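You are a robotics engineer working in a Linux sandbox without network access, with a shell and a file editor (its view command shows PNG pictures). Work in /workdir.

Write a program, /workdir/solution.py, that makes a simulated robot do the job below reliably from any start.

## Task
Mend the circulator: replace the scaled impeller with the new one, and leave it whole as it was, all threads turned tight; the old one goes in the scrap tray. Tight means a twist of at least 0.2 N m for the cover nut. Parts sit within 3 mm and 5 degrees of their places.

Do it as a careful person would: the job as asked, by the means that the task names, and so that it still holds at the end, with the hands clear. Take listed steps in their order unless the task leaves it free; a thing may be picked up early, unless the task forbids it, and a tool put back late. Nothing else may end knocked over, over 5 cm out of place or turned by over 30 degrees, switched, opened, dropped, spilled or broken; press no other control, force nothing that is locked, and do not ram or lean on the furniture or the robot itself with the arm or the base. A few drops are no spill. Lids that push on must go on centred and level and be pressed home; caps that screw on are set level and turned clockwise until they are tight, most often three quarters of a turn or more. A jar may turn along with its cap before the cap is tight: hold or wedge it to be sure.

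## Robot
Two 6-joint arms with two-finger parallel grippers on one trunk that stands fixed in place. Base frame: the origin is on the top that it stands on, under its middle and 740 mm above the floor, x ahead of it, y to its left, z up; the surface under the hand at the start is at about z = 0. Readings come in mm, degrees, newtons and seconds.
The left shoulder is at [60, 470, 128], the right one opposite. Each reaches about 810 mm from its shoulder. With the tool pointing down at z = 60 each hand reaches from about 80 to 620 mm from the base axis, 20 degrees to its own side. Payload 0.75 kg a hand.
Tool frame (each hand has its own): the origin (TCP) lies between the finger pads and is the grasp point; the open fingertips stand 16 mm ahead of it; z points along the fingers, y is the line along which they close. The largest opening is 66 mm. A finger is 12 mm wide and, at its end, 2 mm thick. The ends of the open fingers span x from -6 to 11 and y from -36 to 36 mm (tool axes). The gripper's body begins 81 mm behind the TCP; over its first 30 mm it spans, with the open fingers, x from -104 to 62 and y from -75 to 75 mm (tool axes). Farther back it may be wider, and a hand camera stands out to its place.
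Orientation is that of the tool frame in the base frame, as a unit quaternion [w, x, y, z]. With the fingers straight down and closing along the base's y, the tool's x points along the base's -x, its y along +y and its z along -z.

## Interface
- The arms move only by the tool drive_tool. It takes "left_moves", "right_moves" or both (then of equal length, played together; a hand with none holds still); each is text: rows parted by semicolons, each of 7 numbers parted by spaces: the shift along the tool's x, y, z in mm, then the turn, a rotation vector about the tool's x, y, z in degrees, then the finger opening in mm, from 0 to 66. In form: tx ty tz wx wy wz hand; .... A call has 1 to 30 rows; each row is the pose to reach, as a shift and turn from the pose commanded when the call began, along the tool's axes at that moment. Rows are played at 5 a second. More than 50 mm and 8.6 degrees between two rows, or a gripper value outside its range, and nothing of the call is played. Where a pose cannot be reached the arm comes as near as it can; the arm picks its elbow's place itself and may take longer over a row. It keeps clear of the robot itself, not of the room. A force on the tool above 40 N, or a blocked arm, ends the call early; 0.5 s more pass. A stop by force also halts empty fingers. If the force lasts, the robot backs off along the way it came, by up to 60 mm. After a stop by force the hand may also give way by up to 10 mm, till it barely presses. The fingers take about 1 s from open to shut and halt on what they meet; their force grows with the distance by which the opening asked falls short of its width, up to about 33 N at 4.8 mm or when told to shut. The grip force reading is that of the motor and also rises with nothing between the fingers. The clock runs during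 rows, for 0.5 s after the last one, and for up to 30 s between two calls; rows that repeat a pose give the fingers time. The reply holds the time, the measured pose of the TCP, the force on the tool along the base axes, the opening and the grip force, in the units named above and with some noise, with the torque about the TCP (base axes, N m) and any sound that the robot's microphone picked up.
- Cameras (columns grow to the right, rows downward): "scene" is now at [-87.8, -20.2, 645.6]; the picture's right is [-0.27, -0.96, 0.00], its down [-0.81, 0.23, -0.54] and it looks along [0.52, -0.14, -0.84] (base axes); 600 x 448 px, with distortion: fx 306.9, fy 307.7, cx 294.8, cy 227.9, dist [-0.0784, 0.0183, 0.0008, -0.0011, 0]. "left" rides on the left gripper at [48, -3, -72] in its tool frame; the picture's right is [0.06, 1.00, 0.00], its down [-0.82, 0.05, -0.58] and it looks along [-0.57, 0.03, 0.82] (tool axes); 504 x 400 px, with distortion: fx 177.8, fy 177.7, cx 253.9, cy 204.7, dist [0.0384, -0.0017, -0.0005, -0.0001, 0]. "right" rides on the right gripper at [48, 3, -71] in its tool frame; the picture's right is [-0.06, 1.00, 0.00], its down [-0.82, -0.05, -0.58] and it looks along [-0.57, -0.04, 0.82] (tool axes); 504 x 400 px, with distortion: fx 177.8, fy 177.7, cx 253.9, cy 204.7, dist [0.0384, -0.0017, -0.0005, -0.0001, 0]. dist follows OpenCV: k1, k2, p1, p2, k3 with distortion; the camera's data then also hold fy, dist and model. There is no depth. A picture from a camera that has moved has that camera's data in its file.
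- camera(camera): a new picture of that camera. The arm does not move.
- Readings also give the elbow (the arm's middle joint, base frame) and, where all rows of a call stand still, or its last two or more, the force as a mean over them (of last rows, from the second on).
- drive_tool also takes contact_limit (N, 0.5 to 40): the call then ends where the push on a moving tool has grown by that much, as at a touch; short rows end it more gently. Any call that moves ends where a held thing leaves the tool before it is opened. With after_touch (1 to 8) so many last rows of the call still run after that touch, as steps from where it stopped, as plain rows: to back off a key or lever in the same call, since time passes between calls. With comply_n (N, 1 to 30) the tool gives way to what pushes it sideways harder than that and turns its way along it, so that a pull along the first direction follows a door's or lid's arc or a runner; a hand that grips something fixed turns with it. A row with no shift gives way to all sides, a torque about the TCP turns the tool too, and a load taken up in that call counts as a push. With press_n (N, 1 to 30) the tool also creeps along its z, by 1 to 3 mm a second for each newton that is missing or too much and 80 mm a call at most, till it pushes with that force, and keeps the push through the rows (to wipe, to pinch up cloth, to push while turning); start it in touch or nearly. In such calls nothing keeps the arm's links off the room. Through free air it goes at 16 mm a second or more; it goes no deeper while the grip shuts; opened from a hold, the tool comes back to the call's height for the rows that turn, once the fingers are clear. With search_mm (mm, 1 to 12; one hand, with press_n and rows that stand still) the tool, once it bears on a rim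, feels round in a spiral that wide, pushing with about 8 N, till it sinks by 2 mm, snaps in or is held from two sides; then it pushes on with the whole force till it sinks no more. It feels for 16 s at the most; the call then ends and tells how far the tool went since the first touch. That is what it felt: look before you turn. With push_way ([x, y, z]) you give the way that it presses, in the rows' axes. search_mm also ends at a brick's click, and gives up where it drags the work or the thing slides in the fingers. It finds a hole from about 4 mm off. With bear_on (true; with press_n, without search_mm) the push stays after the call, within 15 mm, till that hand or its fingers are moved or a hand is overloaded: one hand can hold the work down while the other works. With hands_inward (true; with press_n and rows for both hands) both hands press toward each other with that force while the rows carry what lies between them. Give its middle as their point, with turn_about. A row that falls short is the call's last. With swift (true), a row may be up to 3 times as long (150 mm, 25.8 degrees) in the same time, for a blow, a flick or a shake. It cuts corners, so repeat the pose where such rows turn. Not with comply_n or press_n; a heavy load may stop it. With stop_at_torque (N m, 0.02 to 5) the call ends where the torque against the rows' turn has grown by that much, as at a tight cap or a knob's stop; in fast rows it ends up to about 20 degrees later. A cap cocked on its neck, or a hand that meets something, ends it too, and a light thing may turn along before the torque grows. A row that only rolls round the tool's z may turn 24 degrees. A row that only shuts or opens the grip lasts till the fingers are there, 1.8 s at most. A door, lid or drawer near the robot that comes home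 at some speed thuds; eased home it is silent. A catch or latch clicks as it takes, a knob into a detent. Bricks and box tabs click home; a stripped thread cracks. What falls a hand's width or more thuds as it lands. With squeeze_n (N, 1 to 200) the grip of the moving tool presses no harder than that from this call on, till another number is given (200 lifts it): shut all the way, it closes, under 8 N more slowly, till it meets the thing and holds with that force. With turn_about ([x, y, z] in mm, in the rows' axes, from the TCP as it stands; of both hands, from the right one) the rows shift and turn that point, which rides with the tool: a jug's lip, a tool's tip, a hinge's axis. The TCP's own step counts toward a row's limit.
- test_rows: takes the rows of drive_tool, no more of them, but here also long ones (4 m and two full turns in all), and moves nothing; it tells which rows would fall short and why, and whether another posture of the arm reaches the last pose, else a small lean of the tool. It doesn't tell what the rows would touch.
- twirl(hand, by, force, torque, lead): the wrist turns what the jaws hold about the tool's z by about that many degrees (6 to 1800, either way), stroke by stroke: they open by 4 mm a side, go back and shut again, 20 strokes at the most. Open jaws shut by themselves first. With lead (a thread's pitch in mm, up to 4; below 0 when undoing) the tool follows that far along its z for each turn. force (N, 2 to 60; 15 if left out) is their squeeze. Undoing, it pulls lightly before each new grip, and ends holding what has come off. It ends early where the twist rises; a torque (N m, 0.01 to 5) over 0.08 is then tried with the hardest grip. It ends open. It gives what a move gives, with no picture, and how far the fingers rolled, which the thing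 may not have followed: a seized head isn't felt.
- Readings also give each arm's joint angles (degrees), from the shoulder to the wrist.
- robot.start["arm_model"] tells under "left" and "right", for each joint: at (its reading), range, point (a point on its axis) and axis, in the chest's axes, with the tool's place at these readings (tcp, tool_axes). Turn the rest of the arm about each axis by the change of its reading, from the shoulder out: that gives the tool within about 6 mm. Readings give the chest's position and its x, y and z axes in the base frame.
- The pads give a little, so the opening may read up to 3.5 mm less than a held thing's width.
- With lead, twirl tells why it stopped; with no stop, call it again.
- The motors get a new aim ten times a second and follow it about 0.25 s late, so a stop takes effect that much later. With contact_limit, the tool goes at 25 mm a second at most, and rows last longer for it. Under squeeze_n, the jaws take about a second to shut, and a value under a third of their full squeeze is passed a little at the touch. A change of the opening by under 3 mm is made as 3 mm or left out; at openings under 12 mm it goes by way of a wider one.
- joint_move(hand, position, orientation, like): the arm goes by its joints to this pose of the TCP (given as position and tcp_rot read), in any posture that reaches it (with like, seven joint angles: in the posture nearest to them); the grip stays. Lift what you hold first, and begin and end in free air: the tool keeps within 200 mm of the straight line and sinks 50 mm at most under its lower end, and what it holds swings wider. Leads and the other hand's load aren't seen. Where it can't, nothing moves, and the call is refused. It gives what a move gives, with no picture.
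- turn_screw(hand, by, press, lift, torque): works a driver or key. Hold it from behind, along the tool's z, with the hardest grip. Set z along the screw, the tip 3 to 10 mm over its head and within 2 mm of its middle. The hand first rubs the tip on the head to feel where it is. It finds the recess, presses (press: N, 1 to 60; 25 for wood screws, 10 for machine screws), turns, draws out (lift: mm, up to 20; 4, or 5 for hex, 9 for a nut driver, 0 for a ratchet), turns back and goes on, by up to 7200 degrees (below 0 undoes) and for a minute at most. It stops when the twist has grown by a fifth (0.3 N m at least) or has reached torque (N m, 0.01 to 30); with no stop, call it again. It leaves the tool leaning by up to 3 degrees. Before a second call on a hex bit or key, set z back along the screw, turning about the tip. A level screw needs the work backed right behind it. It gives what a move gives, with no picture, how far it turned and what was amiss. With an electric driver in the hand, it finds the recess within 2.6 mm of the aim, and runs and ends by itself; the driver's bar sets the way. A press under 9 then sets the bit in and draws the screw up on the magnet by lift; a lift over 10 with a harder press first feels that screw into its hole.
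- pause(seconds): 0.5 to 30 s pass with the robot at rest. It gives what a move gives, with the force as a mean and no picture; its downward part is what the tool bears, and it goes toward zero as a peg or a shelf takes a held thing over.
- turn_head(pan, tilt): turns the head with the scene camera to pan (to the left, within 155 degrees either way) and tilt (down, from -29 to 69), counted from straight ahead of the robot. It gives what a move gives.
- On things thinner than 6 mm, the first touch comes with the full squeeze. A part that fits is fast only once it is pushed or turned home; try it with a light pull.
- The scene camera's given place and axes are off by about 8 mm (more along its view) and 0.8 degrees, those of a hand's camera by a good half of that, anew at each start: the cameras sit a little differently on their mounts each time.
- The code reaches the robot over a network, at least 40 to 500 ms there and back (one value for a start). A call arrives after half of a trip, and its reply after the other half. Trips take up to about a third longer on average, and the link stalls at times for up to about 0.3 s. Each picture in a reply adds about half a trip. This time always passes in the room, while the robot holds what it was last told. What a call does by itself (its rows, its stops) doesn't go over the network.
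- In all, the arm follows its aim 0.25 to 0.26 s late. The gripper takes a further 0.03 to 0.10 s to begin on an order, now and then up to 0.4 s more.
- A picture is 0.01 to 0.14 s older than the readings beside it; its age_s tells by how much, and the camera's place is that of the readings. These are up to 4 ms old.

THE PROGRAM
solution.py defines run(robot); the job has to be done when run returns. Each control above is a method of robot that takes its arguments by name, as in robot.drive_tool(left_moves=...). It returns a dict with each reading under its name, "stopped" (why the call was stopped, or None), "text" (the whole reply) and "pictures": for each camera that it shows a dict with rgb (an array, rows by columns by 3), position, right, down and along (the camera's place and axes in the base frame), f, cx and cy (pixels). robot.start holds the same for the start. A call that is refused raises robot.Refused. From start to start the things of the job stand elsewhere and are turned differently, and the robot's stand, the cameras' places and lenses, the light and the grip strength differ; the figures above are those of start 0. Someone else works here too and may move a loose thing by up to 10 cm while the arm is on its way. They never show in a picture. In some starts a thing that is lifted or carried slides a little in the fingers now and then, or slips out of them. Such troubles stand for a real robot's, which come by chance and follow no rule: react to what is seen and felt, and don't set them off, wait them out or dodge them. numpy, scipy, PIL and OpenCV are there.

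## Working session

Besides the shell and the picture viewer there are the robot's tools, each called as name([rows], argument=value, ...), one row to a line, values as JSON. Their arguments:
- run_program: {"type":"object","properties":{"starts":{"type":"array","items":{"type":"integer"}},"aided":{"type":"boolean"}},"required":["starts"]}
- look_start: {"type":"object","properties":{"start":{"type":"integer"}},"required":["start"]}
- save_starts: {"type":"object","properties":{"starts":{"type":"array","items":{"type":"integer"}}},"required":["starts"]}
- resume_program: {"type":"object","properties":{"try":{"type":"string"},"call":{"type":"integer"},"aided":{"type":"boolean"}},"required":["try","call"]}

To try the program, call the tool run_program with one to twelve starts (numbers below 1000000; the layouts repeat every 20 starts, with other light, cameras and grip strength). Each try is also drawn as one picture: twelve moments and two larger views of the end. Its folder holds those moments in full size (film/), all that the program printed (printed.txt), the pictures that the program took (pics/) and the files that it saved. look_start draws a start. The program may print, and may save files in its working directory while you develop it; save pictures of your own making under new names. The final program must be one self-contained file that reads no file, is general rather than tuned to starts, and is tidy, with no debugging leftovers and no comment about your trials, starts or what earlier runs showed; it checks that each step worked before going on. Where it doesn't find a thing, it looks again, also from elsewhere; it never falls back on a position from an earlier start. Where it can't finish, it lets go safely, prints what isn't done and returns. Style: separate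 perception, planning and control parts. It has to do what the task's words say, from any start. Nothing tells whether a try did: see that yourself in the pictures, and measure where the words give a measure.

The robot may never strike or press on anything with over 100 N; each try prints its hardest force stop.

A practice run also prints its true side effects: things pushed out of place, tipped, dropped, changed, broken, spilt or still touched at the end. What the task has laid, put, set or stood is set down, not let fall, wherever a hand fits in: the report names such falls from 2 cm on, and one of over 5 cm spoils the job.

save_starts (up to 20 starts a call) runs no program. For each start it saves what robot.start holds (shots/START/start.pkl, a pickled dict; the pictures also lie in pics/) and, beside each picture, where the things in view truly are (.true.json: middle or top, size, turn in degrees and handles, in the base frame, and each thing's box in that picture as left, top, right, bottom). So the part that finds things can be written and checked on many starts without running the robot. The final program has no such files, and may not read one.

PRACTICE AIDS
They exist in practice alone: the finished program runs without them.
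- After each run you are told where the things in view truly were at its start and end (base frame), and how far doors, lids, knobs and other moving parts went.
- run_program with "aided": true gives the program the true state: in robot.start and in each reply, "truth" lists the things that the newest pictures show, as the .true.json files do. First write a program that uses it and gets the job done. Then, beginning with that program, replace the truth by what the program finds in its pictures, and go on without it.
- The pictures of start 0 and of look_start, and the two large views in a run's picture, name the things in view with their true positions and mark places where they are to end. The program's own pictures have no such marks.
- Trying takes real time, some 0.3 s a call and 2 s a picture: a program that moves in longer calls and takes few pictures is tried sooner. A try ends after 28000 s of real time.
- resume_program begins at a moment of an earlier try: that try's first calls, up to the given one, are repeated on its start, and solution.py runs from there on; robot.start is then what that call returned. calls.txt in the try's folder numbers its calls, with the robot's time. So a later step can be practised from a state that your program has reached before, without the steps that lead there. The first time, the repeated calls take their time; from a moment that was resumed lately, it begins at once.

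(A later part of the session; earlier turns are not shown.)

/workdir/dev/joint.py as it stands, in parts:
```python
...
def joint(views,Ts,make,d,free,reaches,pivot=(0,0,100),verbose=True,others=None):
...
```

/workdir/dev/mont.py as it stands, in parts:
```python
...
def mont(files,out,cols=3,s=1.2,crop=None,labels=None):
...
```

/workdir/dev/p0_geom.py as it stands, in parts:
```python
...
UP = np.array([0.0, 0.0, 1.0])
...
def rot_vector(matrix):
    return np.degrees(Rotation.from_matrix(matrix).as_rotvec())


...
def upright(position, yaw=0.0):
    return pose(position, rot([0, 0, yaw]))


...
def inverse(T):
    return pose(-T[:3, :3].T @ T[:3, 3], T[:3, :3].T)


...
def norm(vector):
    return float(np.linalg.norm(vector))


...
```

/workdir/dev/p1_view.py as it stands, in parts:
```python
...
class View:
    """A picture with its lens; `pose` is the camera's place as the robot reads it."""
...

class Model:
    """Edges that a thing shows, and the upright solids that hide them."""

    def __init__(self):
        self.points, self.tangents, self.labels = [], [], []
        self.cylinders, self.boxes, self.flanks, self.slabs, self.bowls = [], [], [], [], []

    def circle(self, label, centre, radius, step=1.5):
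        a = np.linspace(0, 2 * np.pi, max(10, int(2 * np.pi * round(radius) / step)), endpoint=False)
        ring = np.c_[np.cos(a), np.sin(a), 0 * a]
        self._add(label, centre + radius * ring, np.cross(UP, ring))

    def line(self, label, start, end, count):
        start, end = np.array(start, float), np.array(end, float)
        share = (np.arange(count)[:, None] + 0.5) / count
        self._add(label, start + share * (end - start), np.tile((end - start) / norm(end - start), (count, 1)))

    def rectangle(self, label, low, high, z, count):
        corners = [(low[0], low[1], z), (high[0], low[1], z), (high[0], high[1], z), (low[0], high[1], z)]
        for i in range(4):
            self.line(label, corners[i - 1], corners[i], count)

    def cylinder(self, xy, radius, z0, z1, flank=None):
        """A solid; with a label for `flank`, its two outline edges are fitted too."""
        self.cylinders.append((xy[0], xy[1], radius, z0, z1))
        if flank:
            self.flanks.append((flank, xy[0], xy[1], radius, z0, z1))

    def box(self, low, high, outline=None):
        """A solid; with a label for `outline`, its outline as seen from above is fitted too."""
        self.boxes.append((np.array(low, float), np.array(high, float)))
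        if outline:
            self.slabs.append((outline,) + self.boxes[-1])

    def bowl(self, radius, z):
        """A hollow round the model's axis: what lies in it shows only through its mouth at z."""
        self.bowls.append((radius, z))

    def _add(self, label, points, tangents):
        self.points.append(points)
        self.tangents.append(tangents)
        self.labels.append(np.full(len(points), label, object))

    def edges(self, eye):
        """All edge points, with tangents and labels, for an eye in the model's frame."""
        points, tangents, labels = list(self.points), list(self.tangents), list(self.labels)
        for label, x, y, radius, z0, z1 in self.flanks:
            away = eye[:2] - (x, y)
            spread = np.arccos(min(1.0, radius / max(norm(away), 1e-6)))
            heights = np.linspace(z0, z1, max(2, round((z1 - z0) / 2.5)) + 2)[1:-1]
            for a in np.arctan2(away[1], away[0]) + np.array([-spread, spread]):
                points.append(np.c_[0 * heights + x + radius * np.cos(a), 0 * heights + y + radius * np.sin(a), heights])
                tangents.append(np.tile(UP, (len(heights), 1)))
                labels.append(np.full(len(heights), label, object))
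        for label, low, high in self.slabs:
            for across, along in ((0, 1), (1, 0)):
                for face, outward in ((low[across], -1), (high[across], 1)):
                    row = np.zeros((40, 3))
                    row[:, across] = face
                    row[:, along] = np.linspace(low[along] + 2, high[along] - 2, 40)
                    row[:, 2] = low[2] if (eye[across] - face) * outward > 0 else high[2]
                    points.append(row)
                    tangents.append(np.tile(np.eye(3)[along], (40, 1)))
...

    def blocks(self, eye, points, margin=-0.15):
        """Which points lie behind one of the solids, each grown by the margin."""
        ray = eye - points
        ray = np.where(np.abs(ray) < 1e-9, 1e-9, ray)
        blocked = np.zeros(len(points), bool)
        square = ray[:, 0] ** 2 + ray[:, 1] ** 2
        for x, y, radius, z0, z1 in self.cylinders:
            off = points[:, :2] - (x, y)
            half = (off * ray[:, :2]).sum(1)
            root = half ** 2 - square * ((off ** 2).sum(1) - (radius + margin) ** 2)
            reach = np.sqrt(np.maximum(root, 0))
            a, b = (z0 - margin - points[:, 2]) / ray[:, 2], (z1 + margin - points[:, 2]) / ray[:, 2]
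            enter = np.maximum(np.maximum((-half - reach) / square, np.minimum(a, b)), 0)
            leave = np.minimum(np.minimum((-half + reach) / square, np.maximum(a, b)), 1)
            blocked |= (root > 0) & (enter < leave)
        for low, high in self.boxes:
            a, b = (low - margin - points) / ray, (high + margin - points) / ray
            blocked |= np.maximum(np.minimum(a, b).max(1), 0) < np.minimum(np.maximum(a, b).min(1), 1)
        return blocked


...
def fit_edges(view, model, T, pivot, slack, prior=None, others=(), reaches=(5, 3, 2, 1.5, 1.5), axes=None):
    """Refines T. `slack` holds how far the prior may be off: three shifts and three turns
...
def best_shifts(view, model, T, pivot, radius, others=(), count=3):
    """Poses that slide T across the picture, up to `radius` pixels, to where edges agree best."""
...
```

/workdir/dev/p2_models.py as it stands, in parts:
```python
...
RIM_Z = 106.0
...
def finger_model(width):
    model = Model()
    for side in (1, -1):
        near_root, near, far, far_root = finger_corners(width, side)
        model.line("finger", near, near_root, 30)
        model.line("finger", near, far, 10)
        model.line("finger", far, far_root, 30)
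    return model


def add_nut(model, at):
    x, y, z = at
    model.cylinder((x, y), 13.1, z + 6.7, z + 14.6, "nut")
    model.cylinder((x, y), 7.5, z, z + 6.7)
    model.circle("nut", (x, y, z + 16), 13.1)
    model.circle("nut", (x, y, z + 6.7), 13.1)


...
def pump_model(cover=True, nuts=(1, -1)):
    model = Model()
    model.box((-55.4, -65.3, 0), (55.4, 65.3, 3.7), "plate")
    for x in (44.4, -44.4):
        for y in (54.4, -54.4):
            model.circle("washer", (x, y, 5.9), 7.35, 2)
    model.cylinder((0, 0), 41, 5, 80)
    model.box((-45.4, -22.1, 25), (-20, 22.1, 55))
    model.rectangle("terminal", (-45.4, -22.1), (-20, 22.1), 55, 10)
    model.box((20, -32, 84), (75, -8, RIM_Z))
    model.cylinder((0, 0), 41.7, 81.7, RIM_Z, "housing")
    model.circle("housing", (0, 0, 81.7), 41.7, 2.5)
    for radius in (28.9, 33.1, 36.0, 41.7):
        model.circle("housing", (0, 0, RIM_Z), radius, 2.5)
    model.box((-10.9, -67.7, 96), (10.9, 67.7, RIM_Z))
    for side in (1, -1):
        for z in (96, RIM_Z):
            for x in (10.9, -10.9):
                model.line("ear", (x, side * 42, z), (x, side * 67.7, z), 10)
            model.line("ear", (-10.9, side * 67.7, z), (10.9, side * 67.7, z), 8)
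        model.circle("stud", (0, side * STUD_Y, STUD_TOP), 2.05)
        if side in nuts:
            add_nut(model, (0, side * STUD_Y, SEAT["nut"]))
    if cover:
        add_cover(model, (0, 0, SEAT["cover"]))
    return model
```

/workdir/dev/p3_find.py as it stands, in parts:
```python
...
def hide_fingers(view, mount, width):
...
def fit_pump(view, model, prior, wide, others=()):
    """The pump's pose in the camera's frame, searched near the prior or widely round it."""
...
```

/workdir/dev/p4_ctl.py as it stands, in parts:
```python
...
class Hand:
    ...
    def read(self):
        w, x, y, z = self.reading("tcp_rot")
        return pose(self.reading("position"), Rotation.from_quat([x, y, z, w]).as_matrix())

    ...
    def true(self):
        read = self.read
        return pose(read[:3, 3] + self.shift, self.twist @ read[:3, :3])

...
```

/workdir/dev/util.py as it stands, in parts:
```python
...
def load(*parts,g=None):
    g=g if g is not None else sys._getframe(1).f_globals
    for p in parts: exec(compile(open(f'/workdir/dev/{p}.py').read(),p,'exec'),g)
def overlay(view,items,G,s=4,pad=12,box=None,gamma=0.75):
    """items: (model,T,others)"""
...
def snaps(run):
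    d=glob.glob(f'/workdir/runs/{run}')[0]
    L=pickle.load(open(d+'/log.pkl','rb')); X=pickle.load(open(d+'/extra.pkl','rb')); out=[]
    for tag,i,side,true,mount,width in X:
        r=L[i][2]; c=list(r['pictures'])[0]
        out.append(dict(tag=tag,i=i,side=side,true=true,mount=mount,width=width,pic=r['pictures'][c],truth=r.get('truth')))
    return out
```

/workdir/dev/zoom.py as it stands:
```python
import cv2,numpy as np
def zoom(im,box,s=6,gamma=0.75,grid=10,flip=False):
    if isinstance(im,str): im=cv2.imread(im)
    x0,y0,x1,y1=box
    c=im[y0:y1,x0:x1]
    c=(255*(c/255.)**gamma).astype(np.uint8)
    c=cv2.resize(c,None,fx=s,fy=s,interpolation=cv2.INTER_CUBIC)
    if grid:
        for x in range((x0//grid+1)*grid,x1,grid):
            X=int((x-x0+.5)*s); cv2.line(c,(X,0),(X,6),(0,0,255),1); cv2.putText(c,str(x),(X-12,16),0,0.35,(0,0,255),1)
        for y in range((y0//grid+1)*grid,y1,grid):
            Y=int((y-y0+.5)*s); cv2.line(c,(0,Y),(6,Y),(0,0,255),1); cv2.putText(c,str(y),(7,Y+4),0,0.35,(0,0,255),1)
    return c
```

View /workdir/tmp/a.png

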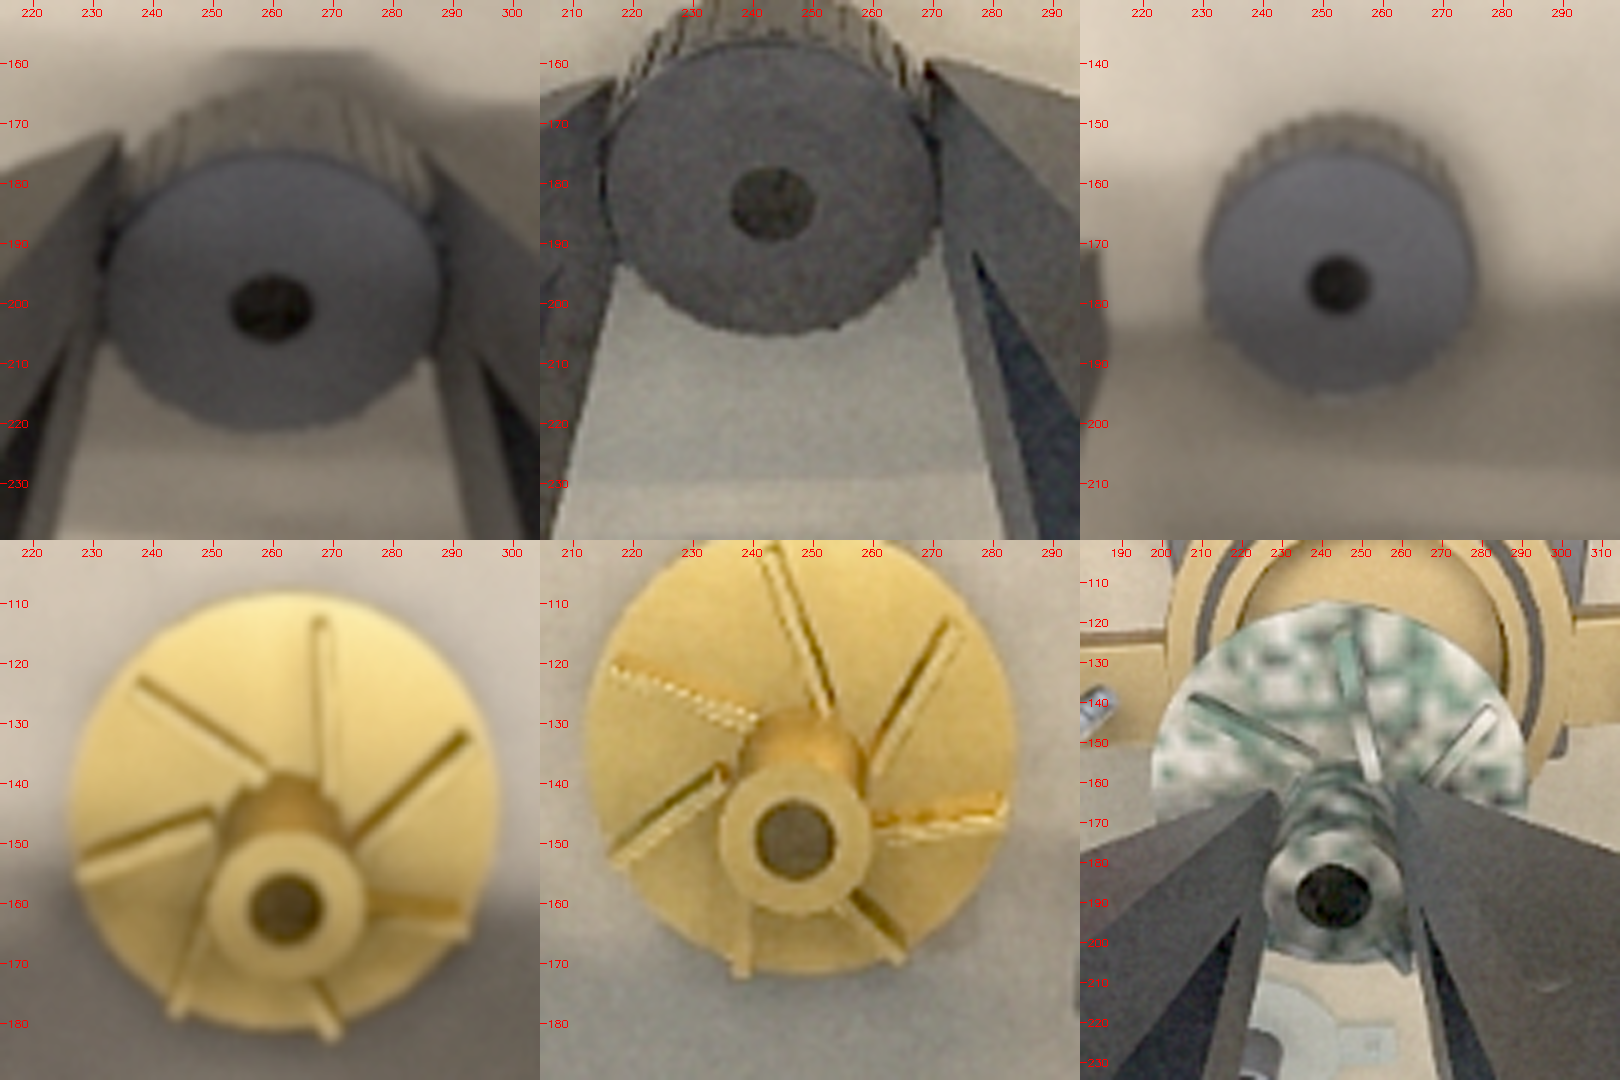

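View /workdir/tmp/b.png

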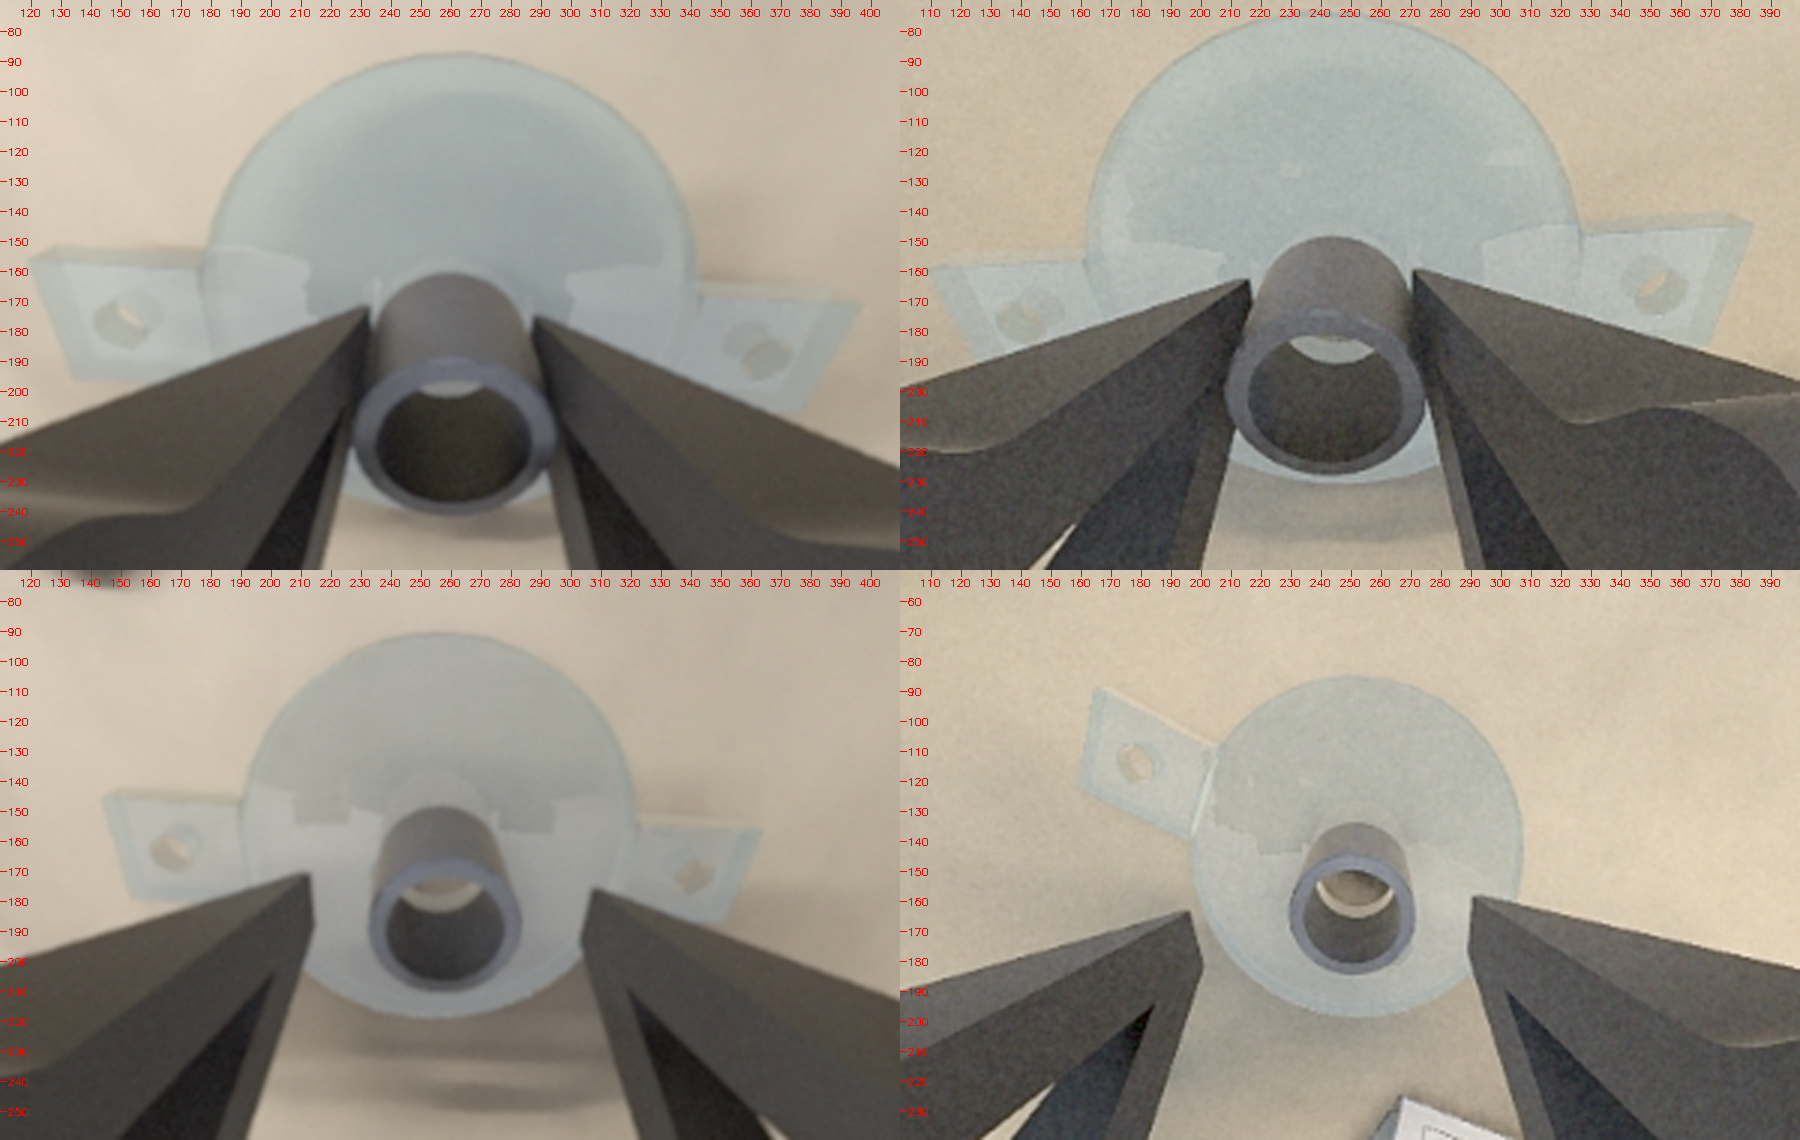

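```bash
cd /workdir/dev; python3 - <<'EOF'
s=open('p1_view.py').read()
a=s.index('class Model:'); b=s.index('    def blocks(')
s=s[:a]+'''class Model:
    """Edges that a thing shows, and the upright solids that hide them. An edge with a `drop`
    tops a wall of that height; only the wall's outline counts, so on the near side its foot."""

    def __init__(self):
        self.points, self.tangents = np.zeros((0, 3)), np.zeros((0, 3))
        self.drops, self.labels = np.zeros(0), np.zeros(0, object)
        self.cylinders, self.boxes, self.flanks = [], [], []

    def circle(self, label, centre, radius, step=1.5, drop=0.0):
        a = np.linspace(0, 2 * np.pi, max(12, int(2 * np.pi * round(radius) / step)), endpoint=False)
        ring = np.c_[np.cos(a), np.sin(a), 0 * a]
        self._add(label, centre + radius * ring, np.cross(UP, ring), drop)

    def path(self, label, corners, count, drop=0.0):
        """Straight edges through the corners, counter-clockwise as seen from above."""
        share = (np.arange(count)[:, None] + 0.5) / count
        corners = np.array(corners, float)
        for start, end in zip(corners[:-1], corners[1:]):
            way = (end - start) / norm(end - start)
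            self._add(label, start + share * (end - start), np.tile(way, (count, 1)), drop)

    def rectangle(self, label, low, high, z, count, drop=0.0):
        (x0, y0), (x1, y1) = low, high
        self.path(label, [(x0, y0, z), (x1, y0, z), (x1, y1, z), (x0, y1, z), (x0, y0, z)], count, drop)

    def cylinder(self, xy, radius, z0, z1, flank=None):
        """A solid; with a label for `flank`, its two upright outline edges are fitted too."""
        self.cylinders.append((xy[0], xy[1], radius, z0, z1))
        if flank:
            self.flanks.append((flank, xy[0], xy[1], radius, z0, z1))

    def box(self, low, high):
        self.boxes.append((np.array(low, float), np.array(high, float)))

    def _add(self, label, points, tangents, drop):
        self.points, self.tangents = np.vstack([self.points, points]), np.vstack([self.tangents, tangents])
        self.drops = np.r_[self.drops, np.full(len(points), drop)]
        self.labels = np.r_[self.labels, np.full(len(points), label, object)]

    def edges(self, eye):
        """All edge points, with tangents and labels, for an eye in the model's frame."""
        facing = ((eye - self.points) * np.cross(self.tangents, UP)).sum(1) > 0
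        points, tangents, labels = [self.points - np.outer(self.drops * facing, UP)], [self.tangents], [self.labels]
        for label, x, y, radius, z0, z1 in self.flanks:
            away = eye[:2] - (x, y)
            spread = np.arccos(min(1.0, radius / max(norm(away), 1e-6)))
            heights = np.linspace(z0, z1, max(2, round((z1 - z0) / 2.5)) + 2)[1:-1]
            for a in np.arctan2(away[1], away[0]) + np.array([-spread, spread]):
                points.append((x + radius * np.cos(a), y + radius * np.sin(a), 0) + np.outer(heights, UP))
                tangents.append(np.tile(UP, (len(heights), 1)))
                labels.append(np.full(len(heights), label, object))
        return np.vstack(points), np.vstack(tangents), np.concatenate(labels)

'''+s[b:]
open('p1_view.py','w').write(s)
s=open('p2_models.py').read()
s=s.replace('''        model.line("finger", near, near_root, 30)
        model.line("finger", near, far, 10)
        model.line("finger", far, far_root, 30)
''','''        model.path("finger", [near, near_root], 30)
        model.path("finger", [near, far], 10)
        model.path("finger", [far, far_root], 30)
''')
s=s.replace('''    model.box((-55.4, -65.3, 0), (55.4, 65.3, 3.7), "plate")
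''','''    model.rectangle("plate", (-55.4, -65.3), (55.4, 65.3), 3.7, 40, drop=3.7)
''')
s=s.replace('''            for x in (10.9, -10.9):
                model.line("ear", (x, side * 42, z), (x, side * 67.7, z), 10)
            model.line("ear", (-10.9, side * 67.7, z), (10.9, side * 67.7, z), 8)
''','''            model.path("ear", ear_corners(side, 10.9, 67.7, z), 9)
''')
s=s.replace('''def add_nut(''','''def ear_corners(side, half_width, reach, z):
    return np.array([(half_width, 42, z), (half_width, reach, z), (-half_width, reach, z),
                     (-half_width, 42, z)]) * (side, side, 1)


def add_nut(''')
open('p2_models.py','w').write(s)
EOF
cat > d2.py <<'EOF'
from util import *
load('p0_geom','p1_view','p2_models','p3_find','joint')
S=snaps('008_start0')+snaps('008_start10')
def prep(s):
    v=View(s['pic']); hide_fingers(v,s['mount'],s['width']); return v
def tpose(s,name):
    cam=s['true']@inverse(s['mount'])
    t=s['truth']['things'] if isinstance(s['truth'],dict) else s['truth']
    c=[x for x in t if x['name']==name and 'centre' in x]
    x=min(c,key=lambda x:norm(np.array(x['centre'])[:2]-s['true'][:2,3]))
    return inverse(cam)@upright(np.array(x['centre'])-(0,0,x['size'][2]/2),x['yaw']+90),x
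def nut(d):
    m=Model(); m.cylinder((0,0),d['r'],d['z0'],15,'flank'); m.circle('top',(0,0,16),d['rt'],1.2); m.circle('low',(0,0,d['z0']),d['r'],1.2); m.circle('hole',(0,0,16),d['rh'],1); return m
def imp(d):
    m=Model(); m.cylinder((0,0),d['r'],10,26,'hub'); m.circle('top',(0,0,d['h']),d['r'],1.2); m.circle('bore',(0,0,d['h']),d['rb'],1); m.circle('disc',(0,0,d['t']),26,2,drop=3); return m
def cov(d):
    m=Model(); m.cylinder((0,0),d['ro'],d['zp'],36,'flank'); m.circle('pipe',(0,0,d['h']),d['ro']); m.circle('pipein',(0,0,d['h']),d['ri']); m.circle('foot',(0,0,d['zp']),d['ro'])
    m.circle('glass',(0,0,8),d['R'],2.5,drop=8)
    for s in (1,-1):
        m.path('ear',ear_corners(s,d['w'],d['l'],8),14,drop=8); m.circle('hole',(0,s*56,8),d['rh']); m.box((-11,min(s*41,s*67),0),(11,max(s*41,s*67),8))
    return m
jobs={'nut':(nut,dict(r=13.,rt=12.8,z0=6.7,rh=3.2),['rt','z0','rh'],[('nut free','cover nut'),('nut held','cover nut')]),
'imp':(imp,dict(r=7.5,h=26.,rb=3.8,t=3.),['r','rb','t'],[('new free','new impeller'),('old free','scaled impeller'),('old held','scaled impeller')]),
'cov':(cov,dict(ro=13.1,ri=10.2,zp=8.,h=36.,R=42.,w=11.,l=67.,rh=4.2),['ro','ri','zp','h','w','l','rh'],[('cover free','pump cover')])}
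for k,(mk,d,free,tags) in jobs.items():
    V=[];Ts=[];SS=[]
    for tag,name in tags:
        for s in S:
            if s['tag']==tag:
                v=prep(s); T,x=tpose(s,name); m=mk(d); piv=np.array([0,0,10.])
                fs=[fit_edges(v,m,T0,piv,(4,4,4,1,1,2),T) for T0 in [T]+[t for _,t in best_shifts(v,m,T,piv,9)]]
                f=max(fs,key=lambda f:f.score); cam=s['true']@inverse(s['mount'])
                e=cam@f.T; e0=cam@T
                print(k,tag,round(f.score,2),f.count,e[:3,3]-e0[:3,3],rot_vector(e[:3,:3]@e0[:3,:3].T))
                if f.score>.5: V.append(v);Ts.append(f.T)
    print(x['size'])
    d,Ts=joint(V,Ts,mk,d,free,[2,2,1.5,1.5,1.5,1.5],(0,0,10))
    mont([overlay(v,[(mk(d),T,())],globals(),-380) for v,T in list(zip(V,Ts))[::max(1,len(V)//10)]][:10],f'/workdir/tmp/{k}.png',5,1)
EOF
python3 d2.py
```

```text
nut nut free 0.64 82 [-1.23 -1.81  1.45] [-0.05  0.16 -0.  ]
nut nut free 0.71 91 [-1.17 -1.64  1.54] [-0.01 -0.06  0.  ]
nut nut free 0.76 97 [-1.04 -2.07  1.62] [ 0.03 -0.05 -0.  ]
nut nut free 0.7 89 [-0.99 -1.68  2.7 ] [-0.02 -0.11 -0.  ]
nut nut free 0.67 87 [-1.01 -1.27  0.9 ] [ 0.01  0.05 -0.  ]
nut nut free 0.67 85 [-2.46 -3.19  1.58] [-0.13  0.1   0.  ]
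nut nut free 0.77 99 [-2.54 -3.69  2.35] [-0.03 -0.08 -0.  ]
nut nut free 0.78 100 [-2.53 -4.41  1.54] [-0.04 -0.04 -0.  ]
nut nut free 0.71 90 [-2.91 -3.89  4.06] [-0.16 -0.22 -0.  ]
nut nut free 0.78 100 [-3.   -4.17  1.99] [-0.02  0.07 -0.  ]
nut nut free 0.87 111 [-1.11  0.16  1.97] [-0.02  0.15 -0.  ]
nut nut free 0.85 109 [-1.5   0.16  2.61] [ 0.07  0.08 -0.  ]
nut nut free 0.84 107 [-1.07 -0.18  3.54] [ 0.05 -0.07 -0.  ]
nut nut free 0.82 103 [-0.68  1.75  4.12] [-0.1   0.01 -0.  ]
nut nut free 0.78 101 [-1.31  1.08  3.38] [-0.05  0.03 -0.  ]
nut nut free 0.82 104 [-1.53  1.17  3.15] [ 0.07  0.22 -0.  ]
nut nut free 0.87 111 [-2.02  1.57  3.58] [ 0.04  0.04 -0.  ]
nut nut free 0.8 102 [-1.77  1.39  4.41] [ 0.05 -0.16  0.  ]
nut nut free 0.84 106 [-1.3   3.19  4.9 ] [-0.07 -0.12  0.  ]
nut nut free 0.77 100 [-2.09  2.44  4.36] [ 0.01  0.02 -0.  ]
nut nut held 0.71 59 [ 0.16 -0.48 -0.67] [-0.25 -0.03 -0.  ]
nut nut held 0.75 62 [ 0.4  -0.34  0.17] [-0.19 -0.06  0.  ]
nut nut held 0.7 57 [-0.13 -0.29 -0.1 ] [-0.    0.26  0.  ]
nut nut held 0.76 63 [-1.16 -1.16  0.41] [ 0.02  0.06 -0.  ]
nut nut held 0.76 64 [ 0.31 -0.52 -0.13] [-0.1  -0.07  0.  ]
nut nut held 0.75 63 [-0.06 -0.25  1.06] [-0.03  0.    0.  ]
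nut nut held 0.75 64 [-0.96 -0.14  0.79] [-0.02  0.25 -0.  ]
nut nut held 0.74 62 [-1.8  -2.73  0.91] [-0.02 -0.09  0.  ]
nut nut held 0.8 67 [ 0.2  -1.18  0.5 ] [-0.2  -0.23  0.  ]
nut nut held 0.76 64 [ 0.64 -1.4   0.78] [-0.21 -0.2   0.  ]
nut nut held 0.8 68 [-0.97 -0.6   1.09] [-0.11  0.34  0.  ]
nut nut held 0.81 68 [0.3  0.78 1.76] [-0.08  0.15  0.  ]
nut nut held 0.86 72 [ 0.12 -1.07  1.9 ] [-0.04 -0.15 -0.  ]
nut nut held 0.83 70 [ 0.1  -0.77  1.69] [-0.14 -0.17  0.  ]
nut nut held 0.8 66 [-1.7   0.24  1.25] [-0.05  0.14  0.  ]
nut nut held 0.83 70 [-0.44  0.65  1.98] [-0.02  0.09 -0.  ]
[26.0, 26.0, 16.0]
0.859 {'rt': 13.09, 'z0': 6.73, 'rh': 3.1}
{'hole': np.float64(0.9), 'top': np.float64(0.8), 'flank': np.float64(0.96), 'low': np.float64(0.94)}
imp new free 0.95 155 [2.72 3.21 0.66] [ 0.3  -0.03 -0.  ]
imp new free 0.89 146 [2.64 2.   0.68] [ 0.34 -0.35  0.  ]
imp new free 0.79 130 [2.39 1.81 0.28] [ 0.59 -0.28 -0.  ]
imp new free 0.81 133 [2.98 1.62 0.24] [ 0.42 -0.58 -0.  ]
imp new free 0.97 159 [-1.7   1.12  0.32] [ 0.25  0.11 -0.  ]
imp new free 0.97 159 [-1.1   0.76 -0.01] [ 0.06 -0.13  0.  ]
imp new free 0.86 141 [-0.83  0.37  0.66] [ 0.27 -0.28 -0.  ]
imp new free 0.76 124 [-0.42  0.25  0.65] [-0.26 -0.02  0.  ]
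imp old free 0.51 76 [-1.33 -2.5   0.84] [-0.32  0.02  0.  ]
imp old free 0.55 90 [-1.59 -3.13  0.86] [-0.28  0.32  0.  ]
imp old free 0.58 95 [-1.81 -3.28  0.47] [ 0.02 -0.19  0.  ]
imp old free 0.55 90 [-1.62 -4.46  0.68] [-0.35  0.07 -0.  ]
imp old free 0.56 92 [-2.24 -2.47 -0.05] [-0.26 -0.02 -0.  ]
imp old free 0.53 78 [-0.18  1.74  0.87] [-0.07 -0.33  0.  ]
imp old free 0.58 92 [-0.05  1.69  1.22] [ 0.09 -0.43 -0.  ]
imp old free 0.66 109 [-0.72  2.29  1.12] [ 0.32 -0.29 -0.  ]
imp old free 0.72 118 [-0.92  2.64  1.31] [ 0.12 -0.18 -0.  ]
imp old free 0.68 112 [-1.12  2.76  1.01] [ 0.04 -0.15 -0.  ]
imp old held 0.7 73 [-0.66 -0.73  1.58] [-0.02 -0.4  -0.  ]
imp old held 0.67 70 [-0.19 -0.07  1.1 ] [ 0.   -0.59  0.  ]
imp old held 0.67 71 [-0.01 -0.47  0.66] [ 0.09 -0.16  0.  ]
imp old held 0.67 70 [ 0.17 -0.21  0.6 ] [ 0.1  -0.17  0.  ]
imp old held 0.68 71 [-0.12  0.24  0.52] [ 0.31 -0.01  0.  ]
imp old held 0.7 73 [-1.05 -2.29  0.36] [-0.02 -0.46 -0.  ]
imp old held 0.71 72 [ 0.01 -0.23  0.88] [-0.02 -0.13  0.  ]
imp old held 0.64 65 [-0.28  0.16 -0.19] [-0.03 -0.28 -0.  ]
imp old held 0.6 61 [-0.64  0.05  0.4 ] [ 0.03 -0.26  0.  ]
imp old held 0.61 62 [-1.11  0.23 -0.75] [-0.02  0.08  0.  ]
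imp old held 0.6 61 [-0.73  0.23  0.38] [-0.26 -0.16 -0.  ]
imp old held 0.52 52 [0.23 1.67 0.55] [-0.08 -0.5   0.  ]
[52.0, 52.0, 26.0]
0.818 {'r': 8.07, 'rb': 4.12, 't': 3.5}
{'hub': np.float64(0.68), 'disc': np.float64(0.79), 'top': np.float64(0.78), 'bore': np.float64(0.98)}
cov cover free 0.82 238 [-0.97 -4.49 -0.29] [-1.28  0.13  0.43]
cov cover free 0.88 283 [-1.33 -5.42  0.02] [-1.42  0.13  0.24]
cov cover free 0.84 265 [-1.98 -6.41  0.07] [-1.16  0.31  0.55]
cov cover free 0.79 279 [-1.6  -7.13 -0.06] [-0.92  0.07 -0.51]
cov cover free 0.75 269 [-2.14 -7.05 -0.34] [-1.01  0.22  0.23]
cov cover free 0.78 220 [-0.16  0.1   0.53] [ 0.42  0.33 -0.36]
cov cover free 0.84 247 [-0.26  0.07  0.49] [ 0.41  0.25 -0.26]
cov cover free 0.89 264 [0.04 0.32 0.11] [ 0.27  0.27 -0.14]
cov cover free 0.86 285 [-0.59  0.94  0.68] [0.82 0.19 0.29]
cov cover free 0.83 268 [-0.53  0.64  0.37] [0.28 0.46 0.02]
[134.0, 84.0, 36.0]
0.871 {'ro': 13.34, 'ri': 10.28, 'zp': 8.64, 'h': 36.07, 'w': 10.84, 'l': 67.12, 'rh': 3.94}
{'glass': np.float64(0.85), 'ear': np.float64(0.81), 'pipein': np.float64(0.91), 'hole': np.float64(0.82), 'foot': np.float64(0.99), 'flank': np.float64(0.95), 'pipe': np.float64(0.86)}
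```

```bash
cd /workdir/dev; cat > d3.py <<'EOF'
from util import *
load('p0_geom','p1_view','p2_models','p3_find','joint')
S=snaps('008_start0')+snaps('008_start10')
def prep(s):
    v=View(s['pic']); hide_fingers(v,s['mount'],s['width']); return v
def mk(d):
    m=pump_model(False,())
    m.circle('shaft',(0,0,d['zs']),d['rs'],1)
    m.cylinder((0,0),d['rf'],RIM_Z,d['zs']-1)
    for s in (1,-1): m.cylinder((0,s*56),d['rst'],108,127,'studf'); m.circle('tip',(0,s*56,d['zt']),d['rt'],1)
    return m
V=[];Ts=[];SS=[]
for s in S:
    if s['tag']=='empty':
        W=upright((270,100,0)) if s['side']=='left' else upright((220,-100,0))
        v=prep(s); f=fit_pump(v,pump_model(False,()),inverse(s['true']@inverse(s['mount']))@W,False); V.append(v);Ts.append(f.T)
for zs in (106,110,114,118):
    d,T2=joint(V,Ts,mk,dict(zs=zs,rs=3.,rf=1,rst=3.,zt=129.,rt=2.),['zs','rs','rst','zt','rt'],[3,2,2,1.5,1.5,1.5])
    if zs==114: D,TT=d,T2
mont([overlay(v,[(mk(D),T,())],globals(),-620) for v,T in list(zip(V,TT))[1::2]][:6],'/workdir/tmp/a.png',3,1)
import json
for n in range(20):
    t=json.load(open(f'/workdir/shots/{n}/pics/000_scene.true.json')); t=t['things'] if isinstance(t,dict) else t
    g=lambda k:[(x['centre'],x['yaw']) for x in t if x['name']==k and 'centre' in x][:1]
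    st=pickle.load(open(f'/workdir/shots/{n}/start.pkl','rb'))
    print(n,g('pump cover'),g('leaflet'),st['left_position'],st['right_position'],st['left_width'],st['head pan, tilt'])
EOF
python3 d3.py
```

```text
0.883 {'zs': 111.76, 'rs': 2.75, 'rst': 3.06, 'zt': 128.54, 'rt': 1.96}
{'shaft': np.float64(0.98), 'housing': np.float64(0.93), 'studf': np.float64(0.89), 'ear': np.float64(0.49), 'plate': np.float64(0.97), 'terminal': np.float64(0.81), 'stud': np.float64(0.78), 'washer': np.float64(0.99), 'tip': np.float64(0.91)}
0.884 {'zs': 111.76, 'rs': 2.75, 'rst': 3.06, 'zt': 128.54, 'rt': 1.96}
{'shaft': np.float64(0.98), 'housing': np.float64(0.93), 'studf': np.float64(0.9), 'ear': np.float64(0.49), 'plate': np.float64(0.98), 'terminal': np.float64(0.81), 'stud': np.float64(0.77), 'washer': np.float64(0.99), 'tip': np.float64(0.91)}
0.883 {'zs': 111.76, 'rs': 2.75, 'rst': 3.06, 'zt': 128.54, 'rt': 1.96}
{'shaft': np.float64(0.98), 'housing': np.float64(0.93), 'studf': np.float64(0.9), 'ear': np.float64(0.48), 'plate': np.float64(0.97), 'terminal': np.float64(0.81), 'stud': np.float64(0.77), 'washer': np.float64(0.99), 'tip': np.float64(0.91)}
0.871 {'zs': 113.92, 'rs': 3.06, 'rst': 3.06, 'zt': 128.54, 'rt': 1.96}
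{'shaft': np.float64(0.63), 'housing': np.float64(0.93), 'studf': np.float64(0.9), 'ear': np.float64(0.48), 'plate': np.float64(0.97), 'terminal': np.float64(0.81), 'stud': np.float64(0.77), 'washer': np.float64(0.99), 'tip': np.float64(0.91)}
0 [([270.0, 100.0, 124.0], -90.0)] [([592.0, 248.0, 133.0], -96.0)] [293.9, 198.3, 290.8] [274.8, -85.7, 289.1] 65.9 [-15.6, 57.6]
1 [([270.0, 100.0, 124.0], -90.0)] [([514.0, 253.0, 133.0], -106.0)] [306.6, 176.4, 290.1] [270.9, -99.9, 290.1] 65.9 [8.7, 64.2]
2 [([120.0, -50.0, 124.0], -90.0)] [([380.0, 229.0, 133.0], -98.0)] [396.1, 469.1, 284.2] [308.5, -372.5, 291.6] 66.0 [-7.1, 66.8]
3 [([220.0, 50.0, 124.0], -90.0)] [([454.0, 248.0, 133.0], -82.0)] [294.9, 195.9, 290.9] [284.9, -45.5, 289.2] 66.0 [2.0, 61.4]
4 [([270.0, 100.0, 124.0], -90.0)] [([559.0, 289.0, 133.0], -90.0)] [318.4, 154.8, 290.0] [281.6, -60.3, 288.9] 66.0 [-7.7, 62.7]
5 [([220.0, 0.0, 124.0], -90.0)] [([490.0, 116.0, 133.0], -106.0)] [396.4, 469.0, 283.3] [278.8, -217.9, 291.4] 66.0 [-5.9, 64.3]
6 [([220.0, 0.0, 124.0], -90.0)] [([461.0, 102.0, 133.0], -103.0)] [396.3, 471.6, 283.7] [332.7, -292.9, 291.4] 66.0 [-5.3, 68.8]
7 [([120.0, 0.0, 124.0], -90.0)] [([335.0, 264.0, 133.0], -81.0)] [299.9, 469.5, 323.8] [249.0, -336.9, 348.3] 66.1 [-38.7, 68.8]
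8 [([320.0, 50.0, 124.0], -90.0)] [([533.0, 208.0, 133.0], -82.0)] [264.9, 116.0, 290.1] [273.3, -91.7, 289.7] 66.0 [1.9, 60.0]
9 [([270.0, 100.0, 124.0], -90.0)] [([535.0, 317.0, 133.0], -99.0)] [317.0, 158.5, 290.0] [266.1, -111.5, 289.8] 66.0 [6.0, 65.2]
10 [([220.0, -100.0, 124.0], -90.0)] [] [300.1, 469.0, 324.0] [284.5, -307.7, 320.6] 66.0 [-11.9, 68.8]
11 [([320.0, 50.0, 124.0], -90.0)] [([582.0, 189.0, 133.0], -79.0)] [318.5, 154.3, 290.0] [302.6, -182.6, 290.8] 65.9 [-3.5, 64.3]
12 [([320.0, 50.0, 124.0], -90.0)] [([564.0, 219.0, 133.0], -92.0)] [271.9, 97.8, 289.6] [311.2, -167.6, 290.0] 66.0 [1.0, 59.5]
13 [([120.0, -100.0, 124.0], -90.0)] [] [300.5, 471.3, 324.3] [300.3, -469.5, 324.2] 66.0 [-24.3, 59.8]
14 [([170.0, 100.0, 124.0], -90.0)] [([490.0, 218.0, 133.0], -92.0)] [306.4, 328.3, 290.9] [300.2, -470.2, 324.1] 66.0 [4.7, 61.8]
15 [([270.0, 100.0, 124.0], -90.0)] [([500.0, 227.0, 133.0], -99.0)] [294.8, 196.0, 290.6] [300.5, -469.1, 323.8] 66.1 [8.8, 67.9]
16 [([170.0, -100.0, 124.0], -90.0)] [] [396.4, 468.8, 284.3] [378.4, -443.7, 291.4] 66.1 [-26.3, 54.6]
17 [([320.0, 50.0, 124.0], -90.0)] [] [273.6, 93.2, 289.2] [272.6, -94.4, 289.9] 66.0 [3.2, 59.0]
18 [([220.0, -100.0, 124.0], -90.0)] [] [300.0, 469.7, 323.9] [304.9, -427.5, 319.4] 66.0 [-43.9, 52.7]
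19 [([270.0, 100.0, 124.0], -90.0)] [([472.0, 220.0, 133.0], -87.0)] [304.8, 181.2, 290.2] [281.5, -59.9, 289.0] 66.1 [-1.3, 64.3]
```

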